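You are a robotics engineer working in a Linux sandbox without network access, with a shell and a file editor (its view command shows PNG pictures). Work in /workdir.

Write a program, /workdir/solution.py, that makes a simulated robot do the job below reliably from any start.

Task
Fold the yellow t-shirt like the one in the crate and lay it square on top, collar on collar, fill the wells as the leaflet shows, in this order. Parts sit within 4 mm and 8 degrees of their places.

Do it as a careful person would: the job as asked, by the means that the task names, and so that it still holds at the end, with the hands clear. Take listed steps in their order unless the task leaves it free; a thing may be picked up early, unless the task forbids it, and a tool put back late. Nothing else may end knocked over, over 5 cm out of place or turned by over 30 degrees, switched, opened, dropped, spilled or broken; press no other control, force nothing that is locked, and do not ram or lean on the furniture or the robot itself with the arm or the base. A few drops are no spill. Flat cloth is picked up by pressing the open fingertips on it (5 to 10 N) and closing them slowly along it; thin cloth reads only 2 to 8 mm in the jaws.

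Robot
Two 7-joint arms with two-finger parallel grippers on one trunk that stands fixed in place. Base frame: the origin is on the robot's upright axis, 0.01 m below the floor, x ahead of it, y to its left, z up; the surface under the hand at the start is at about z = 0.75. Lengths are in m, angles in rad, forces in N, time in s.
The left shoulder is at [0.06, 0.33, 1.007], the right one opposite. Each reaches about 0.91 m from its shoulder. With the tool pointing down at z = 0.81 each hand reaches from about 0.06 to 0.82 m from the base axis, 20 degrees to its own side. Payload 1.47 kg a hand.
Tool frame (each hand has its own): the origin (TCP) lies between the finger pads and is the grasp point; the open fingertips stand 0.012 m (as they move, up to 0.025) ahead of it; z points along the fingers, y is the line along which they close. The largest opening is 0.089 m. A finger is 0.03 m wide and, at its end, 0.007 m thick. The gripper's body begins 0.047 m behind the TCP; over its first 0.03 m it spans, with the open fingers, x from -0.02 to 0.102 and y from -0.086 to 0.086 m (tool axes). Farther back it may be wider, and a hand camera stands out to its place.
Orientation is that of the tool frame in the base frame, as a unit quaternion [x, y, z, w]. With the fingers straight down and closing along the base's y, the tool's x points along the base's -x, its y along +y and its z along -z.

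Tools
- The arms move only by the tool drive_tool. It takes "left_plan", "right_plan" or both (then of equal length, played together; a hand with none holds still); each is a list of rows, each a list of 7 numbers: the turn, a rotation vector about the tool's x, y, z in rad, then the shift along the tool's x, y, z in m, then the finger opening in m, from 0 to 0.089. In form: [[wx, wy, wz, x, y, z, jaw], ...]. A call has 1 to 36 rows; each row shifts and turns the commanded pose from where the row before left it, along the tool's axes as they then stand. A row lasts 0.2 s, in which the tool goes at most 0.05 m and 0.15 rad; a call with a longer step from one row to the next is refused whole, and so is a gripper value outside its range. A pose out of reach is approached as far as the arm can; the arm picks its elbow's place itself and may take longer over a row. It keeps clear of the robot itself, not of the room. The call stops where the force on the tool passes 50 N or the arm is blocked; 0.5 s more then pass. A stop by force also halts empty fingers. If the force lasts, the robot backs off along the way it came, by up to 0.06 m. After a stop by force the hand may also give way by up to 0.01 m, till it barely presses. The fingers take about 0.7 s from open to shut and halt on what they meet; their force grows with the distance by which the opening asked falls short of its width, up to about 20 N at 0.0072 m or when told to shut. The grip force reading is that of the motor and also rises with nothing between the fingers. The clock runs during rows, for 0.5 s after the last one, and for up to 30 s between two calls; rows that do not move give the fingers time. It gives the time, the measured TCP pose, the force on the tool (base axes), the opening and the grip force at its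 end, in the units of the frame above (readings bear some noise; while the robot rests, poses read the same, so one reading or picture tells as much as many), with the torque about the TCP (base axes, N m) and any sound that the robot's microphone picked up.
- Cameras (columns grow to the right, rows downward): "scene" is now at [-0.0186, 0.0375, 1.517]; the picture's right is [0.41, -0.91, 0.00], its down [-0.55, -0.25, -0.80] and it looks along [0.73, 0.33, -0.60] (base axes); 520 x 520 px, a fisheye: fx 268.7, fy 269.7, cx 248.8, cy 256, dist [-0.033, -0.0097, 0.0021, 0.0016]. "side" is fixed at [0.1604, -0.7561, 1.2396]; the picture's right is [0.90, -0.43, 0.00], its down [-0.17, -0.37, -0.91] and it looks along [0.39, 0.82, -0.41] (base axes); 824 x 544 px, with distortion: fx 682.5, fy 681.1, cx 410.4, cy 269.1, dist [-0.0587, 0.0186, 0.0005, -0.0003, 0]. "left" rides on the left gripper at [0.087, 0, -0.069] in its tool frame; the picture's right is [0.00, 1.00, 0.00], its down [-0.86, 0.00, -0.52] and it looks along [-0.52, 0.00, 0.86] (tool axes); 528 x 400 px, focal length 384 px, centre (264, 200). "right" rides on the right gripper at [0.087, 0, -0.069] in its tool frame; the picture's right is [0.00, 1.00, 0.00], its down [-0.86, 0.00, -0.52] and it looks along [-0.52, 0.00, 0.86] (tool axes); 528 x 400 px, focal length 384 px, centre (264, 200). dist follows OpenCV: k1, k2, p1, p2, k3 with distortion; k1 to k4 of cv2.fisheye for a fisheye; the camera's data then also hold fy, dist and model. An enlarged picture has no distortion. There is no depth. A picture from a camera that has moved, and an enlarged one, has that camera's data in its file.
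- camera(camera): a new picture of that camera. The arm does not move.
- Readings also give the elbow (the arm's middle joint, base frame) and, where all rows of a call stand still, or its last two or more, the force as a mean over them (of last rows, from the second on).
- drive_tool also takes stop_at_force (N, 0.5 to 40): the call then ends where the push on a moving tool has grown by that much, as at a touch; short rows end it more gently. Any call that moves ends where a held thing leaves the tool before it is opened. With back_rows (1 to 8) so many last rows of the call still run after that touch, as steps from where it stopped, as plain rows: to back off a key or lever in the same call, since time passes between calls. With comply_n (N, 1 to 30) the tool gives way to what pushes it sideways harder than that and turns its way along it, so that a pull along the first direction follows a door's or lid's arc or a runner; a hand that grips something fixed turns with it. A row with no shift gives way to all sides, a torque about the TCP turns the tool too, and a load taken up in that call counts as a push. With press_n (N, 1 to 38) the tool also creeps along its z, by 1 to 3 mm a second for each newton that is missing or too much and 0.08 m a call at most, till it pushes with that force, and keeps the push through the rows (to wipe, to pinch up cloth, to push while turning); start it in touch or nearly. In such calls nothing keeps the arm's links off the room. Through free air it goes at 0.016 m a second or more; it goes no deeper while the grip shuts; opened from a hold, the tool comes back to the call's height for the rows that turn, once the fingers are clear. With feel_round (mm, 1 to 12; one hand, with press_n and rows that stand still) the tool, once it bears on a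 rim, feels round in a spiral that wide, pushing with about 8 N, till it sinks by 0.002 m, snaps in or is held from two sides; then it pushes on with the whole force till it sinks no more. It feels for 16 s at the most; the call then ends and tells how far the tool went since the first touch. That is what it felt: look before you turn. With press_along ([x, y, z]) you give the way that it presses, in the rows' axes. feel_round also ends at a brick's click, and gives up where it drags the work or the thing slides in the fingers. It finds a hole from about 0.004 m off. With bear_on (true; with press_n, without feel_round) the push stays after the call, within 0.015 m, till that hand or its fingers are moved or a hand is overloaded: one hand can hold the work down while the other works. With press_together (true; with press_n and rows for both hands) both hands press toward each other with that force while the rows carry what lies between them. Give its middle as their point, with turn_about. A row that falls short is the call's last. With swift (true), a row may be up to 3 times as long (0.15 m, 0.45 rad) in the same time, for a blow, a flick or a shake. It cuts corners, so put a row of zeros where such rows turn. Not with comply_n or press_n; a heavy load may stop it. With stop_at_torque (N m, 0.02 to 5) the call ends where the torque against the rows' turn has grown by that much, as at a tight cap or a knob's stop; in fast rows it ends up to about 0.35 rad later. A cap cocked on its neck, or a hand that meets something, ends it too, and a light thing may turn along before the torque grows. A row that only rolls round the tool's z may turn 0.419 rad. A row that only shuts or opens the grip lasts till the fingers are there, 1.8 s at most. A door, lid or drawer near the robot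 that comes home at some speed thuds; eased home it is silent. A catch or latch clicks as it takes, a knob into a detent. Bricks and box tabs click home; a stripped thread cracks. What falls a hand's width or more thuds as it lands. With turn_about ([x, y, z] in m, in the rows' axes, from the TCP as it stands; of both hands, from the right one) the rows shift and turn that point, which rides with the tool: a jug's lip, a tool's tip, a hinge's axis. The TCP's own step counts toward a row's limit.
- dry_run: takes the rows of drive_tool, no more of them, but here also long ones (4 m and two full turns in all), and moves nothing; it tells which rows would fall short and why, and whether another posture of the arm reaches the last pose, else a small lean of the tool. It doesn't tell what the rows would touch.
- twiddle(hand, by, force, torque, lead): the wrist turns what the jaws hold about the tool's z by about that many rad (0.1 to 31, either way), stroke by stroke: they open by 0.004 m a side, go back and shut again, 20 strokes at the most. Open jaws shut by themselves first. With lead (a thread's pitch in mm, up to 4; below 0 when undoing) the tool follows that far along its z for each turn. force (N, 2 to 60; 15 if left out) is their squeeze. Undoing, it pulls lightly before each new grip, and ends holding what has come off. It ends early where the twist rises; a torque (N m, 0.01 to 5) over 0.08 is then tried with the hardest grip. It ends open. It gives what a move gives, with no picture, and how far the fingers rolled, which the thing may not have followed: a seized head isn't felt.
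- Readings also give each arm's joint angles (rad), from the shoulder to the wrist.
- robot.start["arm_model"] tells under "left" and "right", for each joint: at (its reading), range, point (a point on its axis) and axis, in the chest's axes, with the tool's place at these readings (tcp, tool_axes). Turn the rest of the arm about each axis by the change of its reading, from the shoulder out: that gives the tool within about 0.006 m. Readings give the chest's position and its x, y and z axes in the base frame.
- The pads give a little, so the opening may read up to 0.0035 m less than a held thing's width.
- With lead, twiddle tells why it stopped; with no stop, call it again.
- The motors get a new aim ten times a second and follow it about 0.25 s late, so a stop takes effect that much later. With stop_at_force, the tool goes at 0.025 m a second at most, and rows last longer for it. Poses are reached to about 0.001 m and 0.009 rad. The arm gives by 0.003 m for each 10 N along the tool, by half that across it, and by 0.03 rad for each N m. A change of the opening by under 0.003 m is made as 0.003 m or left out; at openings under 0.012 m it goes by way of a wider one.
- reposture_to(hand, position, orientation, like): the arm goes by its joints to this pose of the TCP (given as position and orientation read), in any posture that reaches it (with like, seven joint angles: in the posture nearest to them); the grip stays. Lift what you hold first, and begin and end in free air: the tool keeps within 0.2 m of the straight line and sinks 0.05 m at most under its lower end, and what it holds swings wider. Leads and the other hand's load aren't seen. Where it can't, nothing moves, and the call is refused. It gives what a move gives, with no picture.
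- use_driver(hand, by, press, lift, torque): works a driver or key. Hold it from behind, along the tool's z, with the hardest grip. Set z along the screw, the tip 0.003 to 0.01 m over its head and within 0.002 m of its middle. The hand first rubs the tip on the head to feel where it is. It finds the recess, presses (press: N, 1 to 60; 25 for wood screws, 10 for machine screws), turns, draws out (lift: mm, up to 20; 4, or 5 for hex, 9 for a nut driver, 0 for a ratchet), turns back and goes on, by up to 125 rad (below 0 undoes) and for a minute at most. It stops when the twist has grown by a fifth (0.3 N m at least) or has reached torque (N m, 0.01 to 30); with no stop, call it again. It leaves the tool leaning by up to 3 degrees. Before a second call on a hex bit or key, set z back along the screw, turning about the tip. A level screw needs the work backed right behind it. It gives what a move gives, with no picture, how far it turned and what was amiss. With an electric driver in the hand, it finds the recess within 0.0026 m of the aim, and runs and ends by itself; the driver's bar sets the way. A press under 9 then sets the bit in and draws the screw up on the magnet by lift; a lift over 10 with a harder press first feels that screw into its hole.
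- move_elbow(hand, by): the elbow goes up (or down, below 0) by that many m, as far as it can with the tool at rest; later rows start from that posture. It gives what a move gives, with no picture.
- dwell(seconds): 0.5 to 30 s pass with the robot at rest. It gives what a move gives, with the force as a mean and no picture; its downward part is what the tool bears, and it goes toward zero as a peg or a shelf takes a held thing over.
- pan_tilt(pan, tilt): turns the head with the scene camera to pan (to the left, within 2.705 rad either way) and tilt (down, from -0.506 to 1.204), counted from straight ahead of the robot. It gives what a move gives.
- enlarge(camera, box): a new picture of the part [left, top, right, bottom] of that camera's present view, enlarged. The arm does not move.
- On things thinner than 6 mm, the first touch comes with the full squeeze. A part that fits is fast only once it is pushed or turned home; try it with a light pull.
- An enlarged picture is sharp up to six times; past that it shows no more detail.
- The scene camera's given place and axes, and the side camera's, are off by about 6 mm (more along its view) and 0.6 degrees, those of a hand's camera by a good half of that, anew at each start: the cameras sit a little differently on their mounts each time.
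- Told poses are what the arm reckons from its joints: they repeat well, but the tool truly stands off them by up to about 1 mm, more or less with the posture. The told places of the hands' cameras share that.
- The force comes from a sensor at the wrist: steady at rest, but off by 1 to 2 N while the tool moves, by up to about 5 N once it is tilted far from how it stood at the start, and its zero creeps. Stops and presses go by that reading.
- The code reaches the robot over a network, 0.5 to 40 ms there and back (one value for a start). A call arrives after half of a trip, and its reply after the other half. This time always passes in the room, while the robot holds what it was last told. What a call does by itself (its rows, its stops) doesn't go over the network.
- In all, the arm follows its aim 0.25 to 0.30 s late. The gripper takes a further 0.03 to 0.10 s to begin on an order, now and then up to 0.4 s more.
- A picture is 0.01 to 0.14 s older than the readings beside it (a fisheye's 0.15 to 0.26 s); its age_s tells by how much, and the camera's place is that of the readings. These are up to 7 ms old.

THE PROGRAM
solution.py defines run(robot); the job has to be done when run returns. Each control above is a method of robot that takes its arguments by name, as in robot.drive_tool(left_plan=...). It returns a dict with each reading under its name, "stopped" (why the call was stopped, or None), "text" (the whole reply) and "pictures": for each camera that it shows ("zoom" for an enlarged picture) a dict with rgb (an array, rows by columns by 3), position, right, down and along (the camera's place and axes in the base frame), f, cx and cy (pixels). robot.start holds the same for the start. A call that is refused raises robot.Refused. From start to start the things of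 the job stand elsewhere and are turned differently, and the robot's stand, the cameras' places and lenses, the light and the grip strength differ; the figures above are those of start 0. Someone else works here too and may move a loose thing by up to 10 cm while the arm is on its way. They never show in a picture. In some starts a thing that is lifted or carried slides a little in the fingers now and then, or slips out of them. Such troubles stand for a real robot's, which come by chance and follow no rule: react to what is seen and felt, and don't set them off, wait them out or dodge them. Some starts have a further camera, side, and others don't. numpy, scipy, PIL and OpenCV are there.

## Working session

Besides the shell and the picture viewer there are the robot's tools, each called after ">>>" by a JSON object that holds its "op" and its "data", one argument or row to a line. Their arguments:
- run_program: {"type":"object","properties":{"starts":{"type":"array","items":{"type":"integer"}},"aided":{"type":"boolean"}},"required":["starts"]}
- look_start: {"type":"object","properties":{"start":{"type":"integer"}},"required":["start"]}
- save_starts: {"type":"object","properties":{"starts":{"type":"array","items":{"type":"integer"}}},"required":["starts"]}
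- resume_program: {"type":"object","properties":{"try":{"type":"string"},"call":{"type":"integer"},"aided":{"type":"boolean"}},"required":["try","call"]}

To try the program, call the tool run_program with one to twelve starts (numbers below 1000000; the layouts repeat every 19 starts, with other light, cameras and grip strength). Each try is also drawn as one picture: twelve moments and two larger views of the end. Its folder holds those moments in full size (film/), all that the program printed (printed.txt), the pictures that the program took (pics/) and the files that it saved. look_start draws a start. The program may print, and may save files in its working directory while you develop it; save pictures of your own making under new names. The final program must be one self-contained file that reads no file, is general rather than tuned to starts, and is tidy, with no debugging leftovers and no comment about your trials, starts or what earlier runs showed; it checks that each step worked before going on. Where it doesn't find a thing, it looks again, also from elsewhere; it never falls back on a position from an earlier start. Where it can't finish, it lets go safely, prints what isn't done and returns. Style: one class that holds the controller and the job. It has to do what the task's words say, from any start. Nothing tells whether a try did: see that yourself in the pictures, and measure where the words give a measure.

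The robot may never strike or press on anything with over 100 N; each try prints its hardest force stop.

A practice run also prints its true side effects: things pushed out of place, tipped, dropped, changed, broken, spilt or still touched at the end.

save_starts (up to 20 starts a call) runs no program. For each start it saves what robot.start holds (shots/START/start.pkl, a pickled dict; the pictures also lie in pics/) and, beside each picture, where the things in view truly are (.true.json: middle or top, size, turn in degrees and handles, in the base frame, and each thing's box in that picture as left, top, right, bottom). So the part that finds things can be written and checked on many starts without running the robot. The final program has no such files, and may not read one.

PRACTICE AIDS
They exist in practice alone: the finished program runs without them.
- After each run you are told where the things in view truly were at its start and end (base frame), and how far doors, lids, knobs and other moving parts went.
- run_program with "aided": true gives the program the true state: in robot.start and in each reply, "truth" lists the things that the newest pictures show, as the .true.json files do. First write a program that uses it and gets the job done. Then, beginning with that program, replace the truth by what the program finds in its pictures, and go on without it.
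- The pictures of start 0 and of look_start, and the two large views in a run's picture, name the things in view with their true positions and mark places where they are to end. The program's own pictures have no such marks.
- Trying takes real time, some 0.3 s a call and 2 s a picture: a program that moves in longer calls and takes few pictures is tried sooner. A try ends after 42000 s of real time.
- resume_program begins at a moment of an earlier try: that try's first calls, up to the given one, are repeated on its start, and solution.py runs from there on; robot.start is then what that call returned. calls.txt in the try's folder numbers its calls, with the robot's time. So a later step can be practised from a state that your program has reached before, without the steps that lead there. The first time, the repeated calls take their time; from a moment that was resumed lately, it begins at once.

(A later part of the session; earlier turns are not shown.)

View /workdir/tmp/a.png

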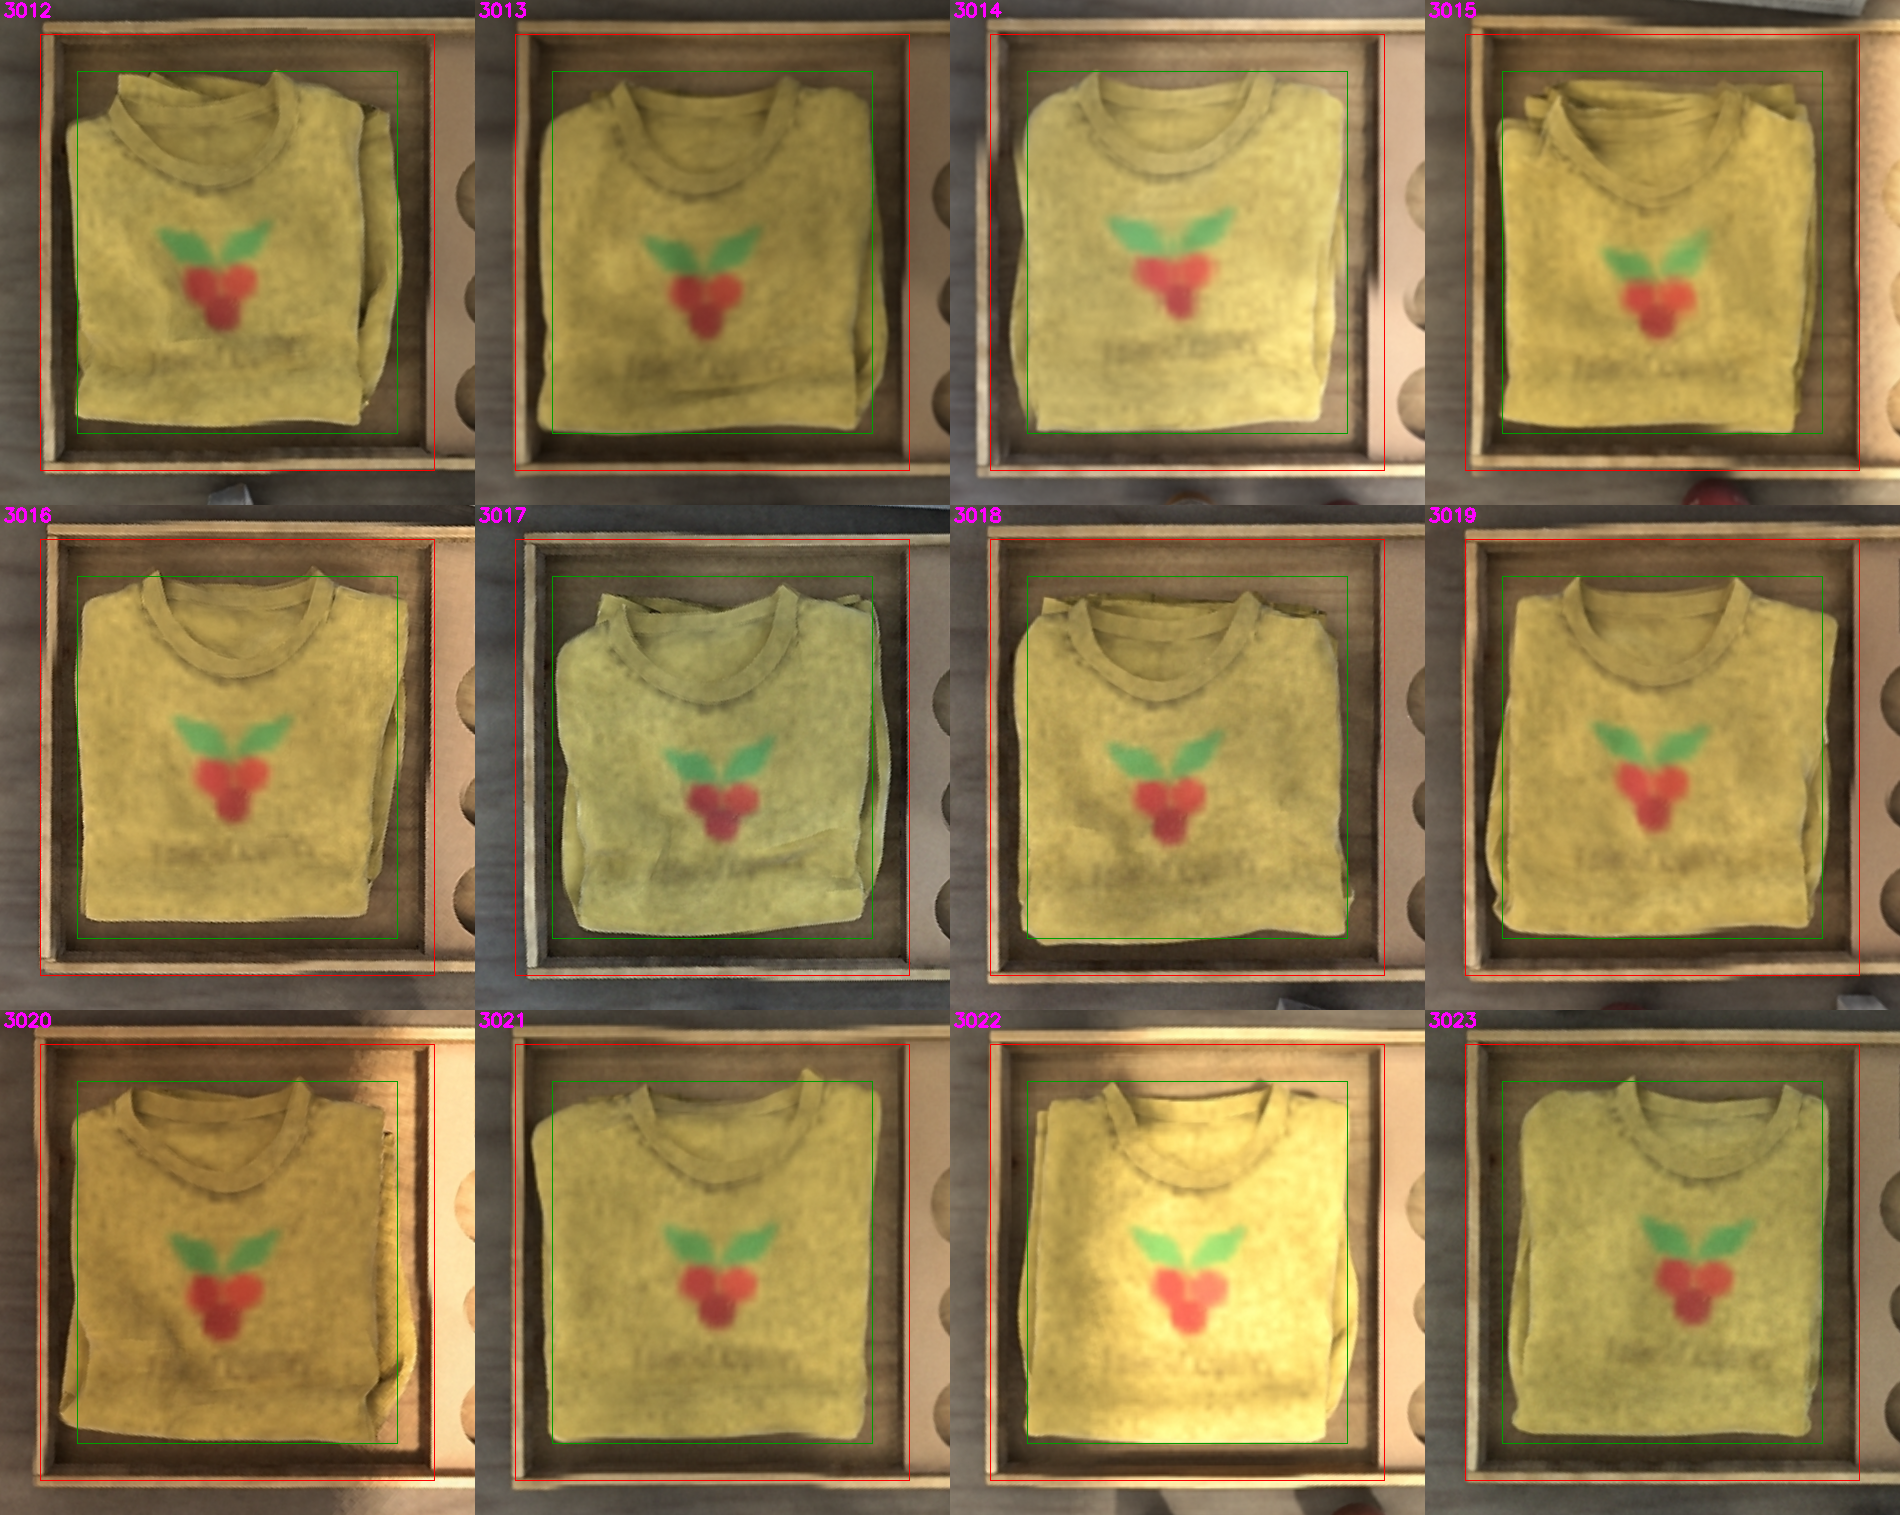

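```bash
cd /workdir && ls && cat dev/sum.sh && cat dev/fin.py
```

```text
dev
mk.sh
pics
runs
shots
solution.py
src
start0
tmp
cd /workdir; for d in runs/$1_start*; do echo "== ${d#*start} L$((${d#*start}%19)) $(grep -c FIT $d/log.txt)"; grep -E "${2:-Trying|Stopped|  AT|STRIP|OVER|BOXTRUE|ROUND|MOVED|RECOVER|Not packed|Error}" $d/log.txt | cut -c1-190 | awk '!s[$0]++'; done
"""fin.py RUNGLOB cols : the pile before and after, rectified, from the program's own pictures (clean runs)"""
import sys,glob,json,cv2,numpy as np
sys.path.insert(0,'/workdir/dev')
from sol import *
def shot(f):
    j=json.load(open(f[:-3]+'json'))
    return dict(hand='left',rgb=cv2.imread(f)[...,::-1].copy(),f=j['f'],position=np.array(j['position']),centre=np.array([j['cx'],j['cy']])-0.5,axes=np.array([j['right'],j['down'],j['along']]).T)
class R: start={}
cols=int(sys.argv[2]);cell=0.32*cols/1900;ims=[]
for pat in sys.argv[1].split(','):
  for d in sorted(glob.glob('/workdir/runs/'+pat)):
    if 'is packed' not in open(d+'/printed.txt').read()+''.join(open(f).read() for f in glob.glob(d+'/log.txt')): continue
    F=sorted([f for f in glob.glob(d+'/pics/*t.png')],key=lambda f:int(f.split('/')[-1].split('_')[0]));S=[shot(f) for f in F]
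    b=Packer(R);best=None
    for i in range(len(S)-1):      # the two looks at the pile meet 0.45 ahead of both cameras
        a,c=[s['position']+0.45*s['axes'][:,2] for s in S[i:i+2]]
        if norm(a-c)<0.012 and 0.2<S[i]['axes'][:,0]@S[i+1]['axes'][:,0]<0.55 and abs(S[i]['axes'][2,2]-S[i+1]['axes'][2,2])<0.15: best=i,(a+c)/2
    i,p=best;b.origin=p-[0,0,0.043];sh=S[i:i+2]
    b.crate=b.find_crate(sh,np.array([0,-0.05,0.]),0.08,1.0,0.003)[0];b.crate=b.find_crate(sh,b.crate,0.012,0.024,0.001)[0]
    XY=outward(b.pile(),grid((-0.17,-0.16),(0.17,0.16),cell));tot=cnt=0
    for s in sh:
        w=b.sample(s,cv2.distanceTransform(np.pad(b.unhidden(s)[1:-1,1:-1],1).astype(np.uint8),cv2.DIST_L2,3),at(XY,0.04)).astype(float)**10
        tot=tot+w[...,None]*b.sample(s,s['rgb'],at(XY,0.04));cnt=cnt+w
    im=np.ascontiguousarray((tot/np.maximum(cnt,1e-9)[...,None]).astype(np.uint8)[::-1,::-1,::-1])
    for m,c in ((0,(0,160,0)),(0.025,(0,0,255))):
        cv2.rectangle(im,*[((np.array([0.16,0.17])+s*(np.array(PILE[:1:-1])/2+m))/cell).astype(int).tolist() for s in(-1,1)],c,1)
    cv2.putText(im,d.split('start')[-1],(3,16),0,0.6,(255,0,255),2);ims.append(im)
ims+=[0*ims[0]]*(-len(ims)%cols)
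cv2.imwrite('/workdir/tmp/a.png',np.vstack([np.hstack(ims[i:i+cols]) for i in range(0,len(ims),cols)]))
```

```bash
cd /workdir && sed -n 1,330p solution.py
```

```text
"""Pack a gift crate: fold a t-shirt onto the one in the crate, then stand four parts in their wells."""
from collections import namedtuple
from itertools import cycle, islice, pairwise, product

import cv2
import numpy as np
from scipy.ndimage import binary_fill_holes, maximum_filter1d
from scipy.optimize import least_squares, minimize
from scipy.spatial.transform import Rotation

HANDS = ('left', 'right')
SIDE = dict(left=1, right=-1)
OUTWARD = dict(left=np.pi / 2, right=-np.pi / 2)     # headings of the tools with their cameras apart
UP = np.array([0.0, 0.0, 1.0])
FAR, LEFT = np.eye(2)
WIDE = 0.089                                # largest opening of the jaws
LENS = np.array([0.087, 0.0, -0.069])       # hand camera in the tool frame
LENS_TILT = 0.543                           # lean of the tool at which its camera looks straight down
WRIST = 0.247                               # from the wrist to the TCP
WRIST_REACH = 0.632                         # usable distance from shoulder to wrist

CRATE = (0.0, 0.0, 0.311, 0.371)            # shapes in the crate's frame: x away from the robot, y to the left
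CRATE_INSIDE = (0.0, 0.0, 0.295, 0.355)
RIM, STRIP, FLOOR = 0.036, 0.027, 0.008     # heights of the crate's rim, the top of its wells and its floor
PILE, PILE_TOP = (-0.003, 0.05, 0.244, 0.215), 0.029
HEM = 0.470                                 # depth on the bench at which the spread shirt has its hem
CELL = 0.002                                # grid on which cloth is mapped
BERRIES = 150                               # cells that the red of the shirt's print covers at least

# In the leaflet's order: footprint, outline of the top, height, the well, and bands of colour by shares of the height.
Part = namedtuple('Part', 'size top height well bands')
PARTS = {
    'coffee tin': Part((0.052,), (0.052,), 0.095, (-0.1085, -0.1306, 0.054), dict(red=(0.03, 0.85))),
    'honey jar': Part((0.044,), (0.0385,), 0.065, (-0.036, -0.1306, 0.046), dict(amber=(0.05, 0.22), white=(0.33, 0.62))),
    'nut tin': Part((0.056,), (0.056,), 0.056, (0.0362, -0.1306, 0.058), dict(blue=(0.04, 0.8))),
    'soap carton': Part((0.05, 0.028), (0.05, 0.028), 0.07, (0.1093, -0.1306, 0.052, 0.03), dict(white=(0.05, 0.95)))}
LEAVES = dict(green=(0.68, 0.82))           # the band of their labels' leaves, which tells top from bottom

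# The left half of the shirt's outline when it lies flat, from the middle of its hem, with the collar toward the robot.
SHIRT = np.array([(0, 0), (0, 0.175), (-0.283, 0.17), (-0.27, 0.207), (-0.36, 0.265), (-0.472, 0.053), (-0.458, 0)])


def unit(v):
    v = np.asarray(v, float)
    return v / max(np.linalg.norm(v), 1e-9)


def norm(v):
    return np.linalg.norm(v, axis=-1)


def heading(v):
    return float(np.arctan2(v[1], v[0]))


def ray(angle):
    return np.stack([np.cos(angle), np.sin(angle)], -1)


def wrap(angle, period=2 * np.pi):
    return (angle + period / 2) % period - period / 2


def at(xy, z):
    """Points of the plane, set at height z."""
    xy = np.asarray(xy, float)
    return np.concatenate([xy, np.broadcast_to(np.asarray(z, float)[..., None], xy.shape[:-1] + (1,))], -1)


def outward(frame, points):
    """Points given in a plane frame (x, y, turn), in the frame around it."""
    c, s = ray(frame[2])
    return np.asarray(points, float) @ np.array([[c, s], [-s, c]]) + frame[:2]


def inward(frame, points):
    c, s = ray(frame[2])
    return (np.asarray(points, float) - frame[:2]) @ np.array([[c, -s], [s, c]])


def tilt(lean, toward):
    """The turn that swings something pointing down toward the given heading."""
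    return Rotation.from_rotvec(lean * np.array([np.sin(toward), -np.cos(toward), 0.0]))


def tool(yaw, lean=0.0):
    """Fingers down with the camera side toward yaw, then swung that way by lean."""
    return tilt(lean, yaw) * Rotation.from_euler('xz', [np.pi, yaw])


def grid(low, high, cell):
    """Points of a rectangle of the plane, as an array of x by y by 2."""
    return np.stack(np.meshgrid(*[np.arange(a, b, cell) for a, b in zip(low, high)], indexing='ij'), -1)


def disc(radius):
    return cv2.getStructuringElement(cv2.MORPH_ELLIPSE, (2 * radius + 1,) * 2)


def blobs(mask):
    """The connected pieces of a mask, largest first."""
    count, labels, stats, _ = cv2.connectedComponentsWithStats(mask.astype(np.uint8))
    return [labels == i for i in sorted(range(1, count), key=lambda i: -stats[i, cv2.CC_STAT_AREA])[:12]]


def colours(rgb):
    """Masks of the colours that matter here. In the sun, yellow is clipped in red and green;
    white is what is paler than its surroundings."""
    r, g, b = np.moveaxis(rgb.astype(np.float32) + 4, -1, 0)
    clipped = (g > 220) & (g > 0.97 * r)
    yellow = (b < 0.68 * g + 1.5 * np.maximum(g - 0.88 * r, 0)) & (g > 0.72 * r) & (g < 1.06 * r) & (g > 35)
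    return dict(yellow=yellow | (clipped & (b < 0.94 * g)),
                glare=clipped & (b >= 0.94 * g),
                red=(r > 1.45 * g) & (r > 1.45 * b) & (g < 1.3 * b) & (r > 35),
                amber=(b < 0.58 * g) & (g < 0.76 * r) & (r > 50),
                green=(g > 1.06 * r) & (g > 1.2 * b) & (g > 35),
                blue=(b > 1.3 * r) & (b > 1.1 * g) & (b > 25),
                white=(b > 0.76 * r) & (b < 1.3 * r) & (b > np.minimum(1.15 * cv2.blur(b, (151, 151)), 240)))


def outline(*shapes):
    """Points and normals' headings along circles (x, y, diameter) and rectangles (x, y, length, width)."""
    points, normals = [], []
    for x, y, *size in shapes:
        if len(size) == 1:
            angles = np.linspace(0, 2 * np.pi, 48, endpoint=False)
            points.append([x, y] + size[0] / 2 * ray(angles))
        else:
            angles = np.repeat(np.arange(4) * np.pi / 2, 12)
            along = np.tile(np.linspace(-0.88, 0.88, 12), 4)[:, None] * ray(angles + np.pi / 2)
            points.append([x, y] + (ray(angles) + along) * size / 2)
        normals.append(angles)
    return np.concatenate(points), np.concatenate(normals)


def beyond(frame, size, points):
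    """How far points lie outside a circle or rectangle of this size; below 0 inside it."""
    points = inward(frame, points)
    if len(size) == 1:
        return norm(points) - size[0] / 2
    out = abs(points) - np.divide(size, 2)
    return norm(np.maximum(out, 0)) + np.minimum(out.max(-1), 0)


class Packer:
    """Controller and job. Once the bench is found, x runs from its front edge to the back,
    y from the crate's left wall to the left and z from its top upward."""

    def __init__(self, robot):
        self.robot = robot
        self.last = robot.start
        self.model = robot.start.get('arm_model')
        self.origin = np.array([0.0, 0.0, 0.745])
        self.axes = Rotation.identity()
        self.jaw = {h: WIDE for h in HANDS}
        self.holding = set()
        self.parked = set(HANDS)
        self.mount = {h: np.zeros(6) for h in HANDS}
        self.greys = {h: [] for h in HANDS}
        self.crate = None
        self.berths = {}
        self.line = self.fold_line = None
        self.bench = grid([-0.02, -0.3], [0.6, 0.82], CELL)
        self.shots = []
        self.cloth = None
        self.heaped, self.folded = True, False
        self.parts = {}
        self.ruled_out = []
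        self.done = []

    # ------------------------------------------------------------------ moving

    def local(self, point):
        return self.axes.inv().apply(np.asarray(point, float) - self.origin)

    def pose(self, h):
        return self.local(self.last[h + '_position']), self.axes.inv() * Rotation.from_quat(self.last[h + '_orientation'])

    def width(self, h):
        return self.last[h + '_grip_width']

    def load(self, h):
        return self.last[h + '_wrist_force'][2]

    def shoulder(self, h):
        return self.local([0.06, 0.33 if h == 'left' else -0.33, 1.007])

    def bearing(self, h, point):
        return heading(np.asarray(point)[:2] - self.shoulder(h)[:2])

    def distance(self, h, point):
        return float(norm(np.asarray(point)[:2] - self.shoulder(h)[:2]))

    def depth(self, h, y, reach):
        """How far along a line across the bench a hand gets with this reach."""
        x, dy = self.shoulder(h)[:2] - [0, y]
        return x + np.sqrt(max(0.0, reach ** 2 - dy ** 2))

    def stretch(self, h, p, R):
        """How far the wrist is from the shoulder with the tool at this pose."""
        z = R.apply(UP)
        v = p - WRIST * z - self.shoulder(h)
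        return float(np.hypot(v @ z, norm(v - (v @ z) * z) - 0.076))

    @staticmethod
    def tip(jaw):
        """How far the fingertips stand ahead of the TCP at this opening."""
        return np.sqrt(0.055 ** 2 - (jaw / 2 - 0.009) ** 2) - 0.030

    def fingertips(self, h):
        p, R = self.pose(h)
        return p + R.apply(UP * self.tip(self.jaw[h]))

    def tips_at(self, xy, z, R, jaw):
        """The way point that has the fingertips over xy, their lowest corner at height z."""
        low = abs(R.apply([0.015, 0, 0])[2]) + abs(R.apply([0, jaw / 2 + 0.004, 0])[2])
        return at(xy, z + low) - R.apply(UP * self.tip(jaw)), R, jaw

    def over(self, h, xy, z, yaw, jaw=0.0, lean=0.0):
        """Like tips_at, with the tool leaning from or toward the shoulder as much as the reach asks for."""
        yaw = np.clip(yaw, self.bearing(h, xy) - 2.8, self.bearing(h, xy) + 2.8)
        for lean in np.arange(lean - 4 * max(0.0, 0.27 - self.distance(h, xy)), 1.7, 0.03):
            way = self.tips_at(xy, z, tilt(lean, self.bearing(h, xy)) * tool(yaw), jaw)
            if self.stretch(h, *way[:2]) < WRIST_REACH - 0.006 or lean > 1.0 + 2.5 * z:
                break
        return way

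    def yaw(self, h):
        """Heading of the tool's camera side, counted so that it lies within the wrist's turn."""
        p, R = self.pose(h)
        return self.yaw_of(h, p, R)

    def yaw_of(self, h, p, R):
        q = R.as_quat()
        return self.bearing(h, p) + wrap(2 * np.arctan2(q[1], q[0]) - self.bearing(h, p))

    def rows(self, ways, step, turn):
        """Rows of drive_tool that lead through way points (position, orientation, opening)."""
        now = {h: (*self.pose(h), self.jaw[h]) for h in ways}
        rows = {h: [] for h in ways}
        for goals in zip(*ways.values()):
            goals = dict(zip(ways, goals))
            spin = {h: (now[h][1].inv() * goals[h][1]).as_rotvec() for h in ways}
            n = int(max(max(norm(goals[h][0] - now[h][0]) / step, norm(spin[h]) / turn) for h in ways)) + 1
            for h in ways:
                (p, R, jaw), (q, _, opening) = now[h], goals[h]
                for i in range(n):
                    shift = (R * Rotation.from_rotvec(spin[h] * i / n)).inv().apply((q - p) / n)
                    gap = np.clip(jaw + (opening - jaw) * (i + 1) / n, 0, WIDE)
                    rows[h].append([float(x) for x in (*spin[h] / n, *shift, gap)])
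            now = goals
        return rows

    def move(self, ways, step=0.048, rest=0, slack=0.02, **options):
        """Drive through way points, {hand: [way, ...]}. Tells whether a stop that was asked for ended it.
        Raises RuntimeError where something held is lost, or the arm is stopped otherwise or falls short."""
        swift = step > 0.05
        if swift:
            options['swift'] = True
        rows = self.rows(ways, step, 0.4 if swift else 0.148)
        for h in ways:
            rows[h] += [[0.0] * 6 + rows[h][-1][6:]] * rest
        for first in range(0, len(rows[h]), 36):
            plans = {h + '_plan': rows[h][first:first + 36] for h in ways}
            self.last = self.robot.drive_tool(**plans, **options)
            self.jaw.update({h: plans[h + '_plan'][-1][6] for h in ways})
            why = self.last['stopped']
            if not why:
                continue
            if 'left the tool' in why and not self.holding & set(ways):
                return self.move({h: w[-1:] for h, w in ways.items()}, step, rest, slack, **options)
            if 'asked' in why:
                return True
            raise RuntimeError(why)
        if not all(self.arrived(h, ways[h][-1]) for h in ways):
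            self.last = self.robot.dwell(seconds=0.5)
        for h in ways:
            if norm(self.pose(h)[0] - ways[h][-1][0]) > slack:
                raise RuntimeError('the %s arm falls short' % h)
        return False

    def go(self, h, *ways, **options):
        return self.move({h: list(ways)}, **options)

    def shifted(self, h, by, jaw=None):
        p, R = self.pose(h)
        return p + by, R, self.jaw[h] if jaw is None else jaw

    def arrived(self, h, way, within=0.004):
        p, R = self.pose(h)
        return norm(p - way[0]) < within and (R.inv() * way[1]).magnitude() < 0.06

    def posture(self, h, way):
        """Joint angles that reach a way point with the elbow up and the forearm hardly rolled."""
        arm = self.model[h]
        goal = self.axes.apply(way[0]) + self.origin - self.last['chest position']

        def misses(angles):
            p, R = np.array(arm['tcp']), Rotation.from_matrix(np.transpose(arm['tool_axes']))
            for point, axis, by in reversed(list(zip(arm['point'], arm['axis'], angles - arm['at']))):
                turn = Rotation.from_rotvec(by * unit(axis))
                p, R = point + turn.apply(p - point), turn * R
            return [*p - goal, *0.3 * ((self.axes * way[1]).inv() * R).as_rotvec(), 0.01 * angles[2], 0.006 * angles[4]]

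        swing, roll = heading(goal - arm['point'][0]), self.bearing(h, way[0]) - self.yaw_of(h, *way[:2])
        guess = np.clip([-SIDE[h] * swing, 0.2, 0, 1.6, 0, 0.8, -SIDE[h] * roll], -3, 3)
        return least_squares(misses, guess, bounds=np.transpose(arm['range']), max_nfev=15).x

    def swing(self, h, way):
        """Go toward a way point by the joints wherever a straight move would twist the arm out of its posture."""
        now, like = self.last[h + '_joint angles'], self.posture(h, way)
        if (min(abs(now[1]), abs(like[1])) > 0.25 and now[1] * like[1] > 0 and now[3] > 0.5
                and max(abs(now[k] - like[k]) for k in (2, 4)) < 0.9 and abs(now[6] - like[6]) < 4):
            return
        try:
            self.last = self.robot.reposture_to(hand=h, position=(self.axes.apply(way[0]) + self.origin).tolist(),
                                                orientation=(self.axes * way[1]).as_quat().tolist(), like=like.tolist())
        except self.robot.Refused:
            return
        if self.last['stopped']:
            raise RuntimeError(self.last['stopped'])

    def travel(self, goals, clear=0.17, slack=0.008):
        """Take hands through free air to {hand: way}: up to a clear height, across, and down.
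        A hand that has nothing to do is first put aside."""
        for h in set(HANDS) - set(goals) - self.parked - self.holding:
            self.park(h)
        self.parked -= set(goals)
        self.glide(goals, clear)
        if slack < np.inf and not all(self.arrived(h, goal) for h, goal in goals.items()):
```

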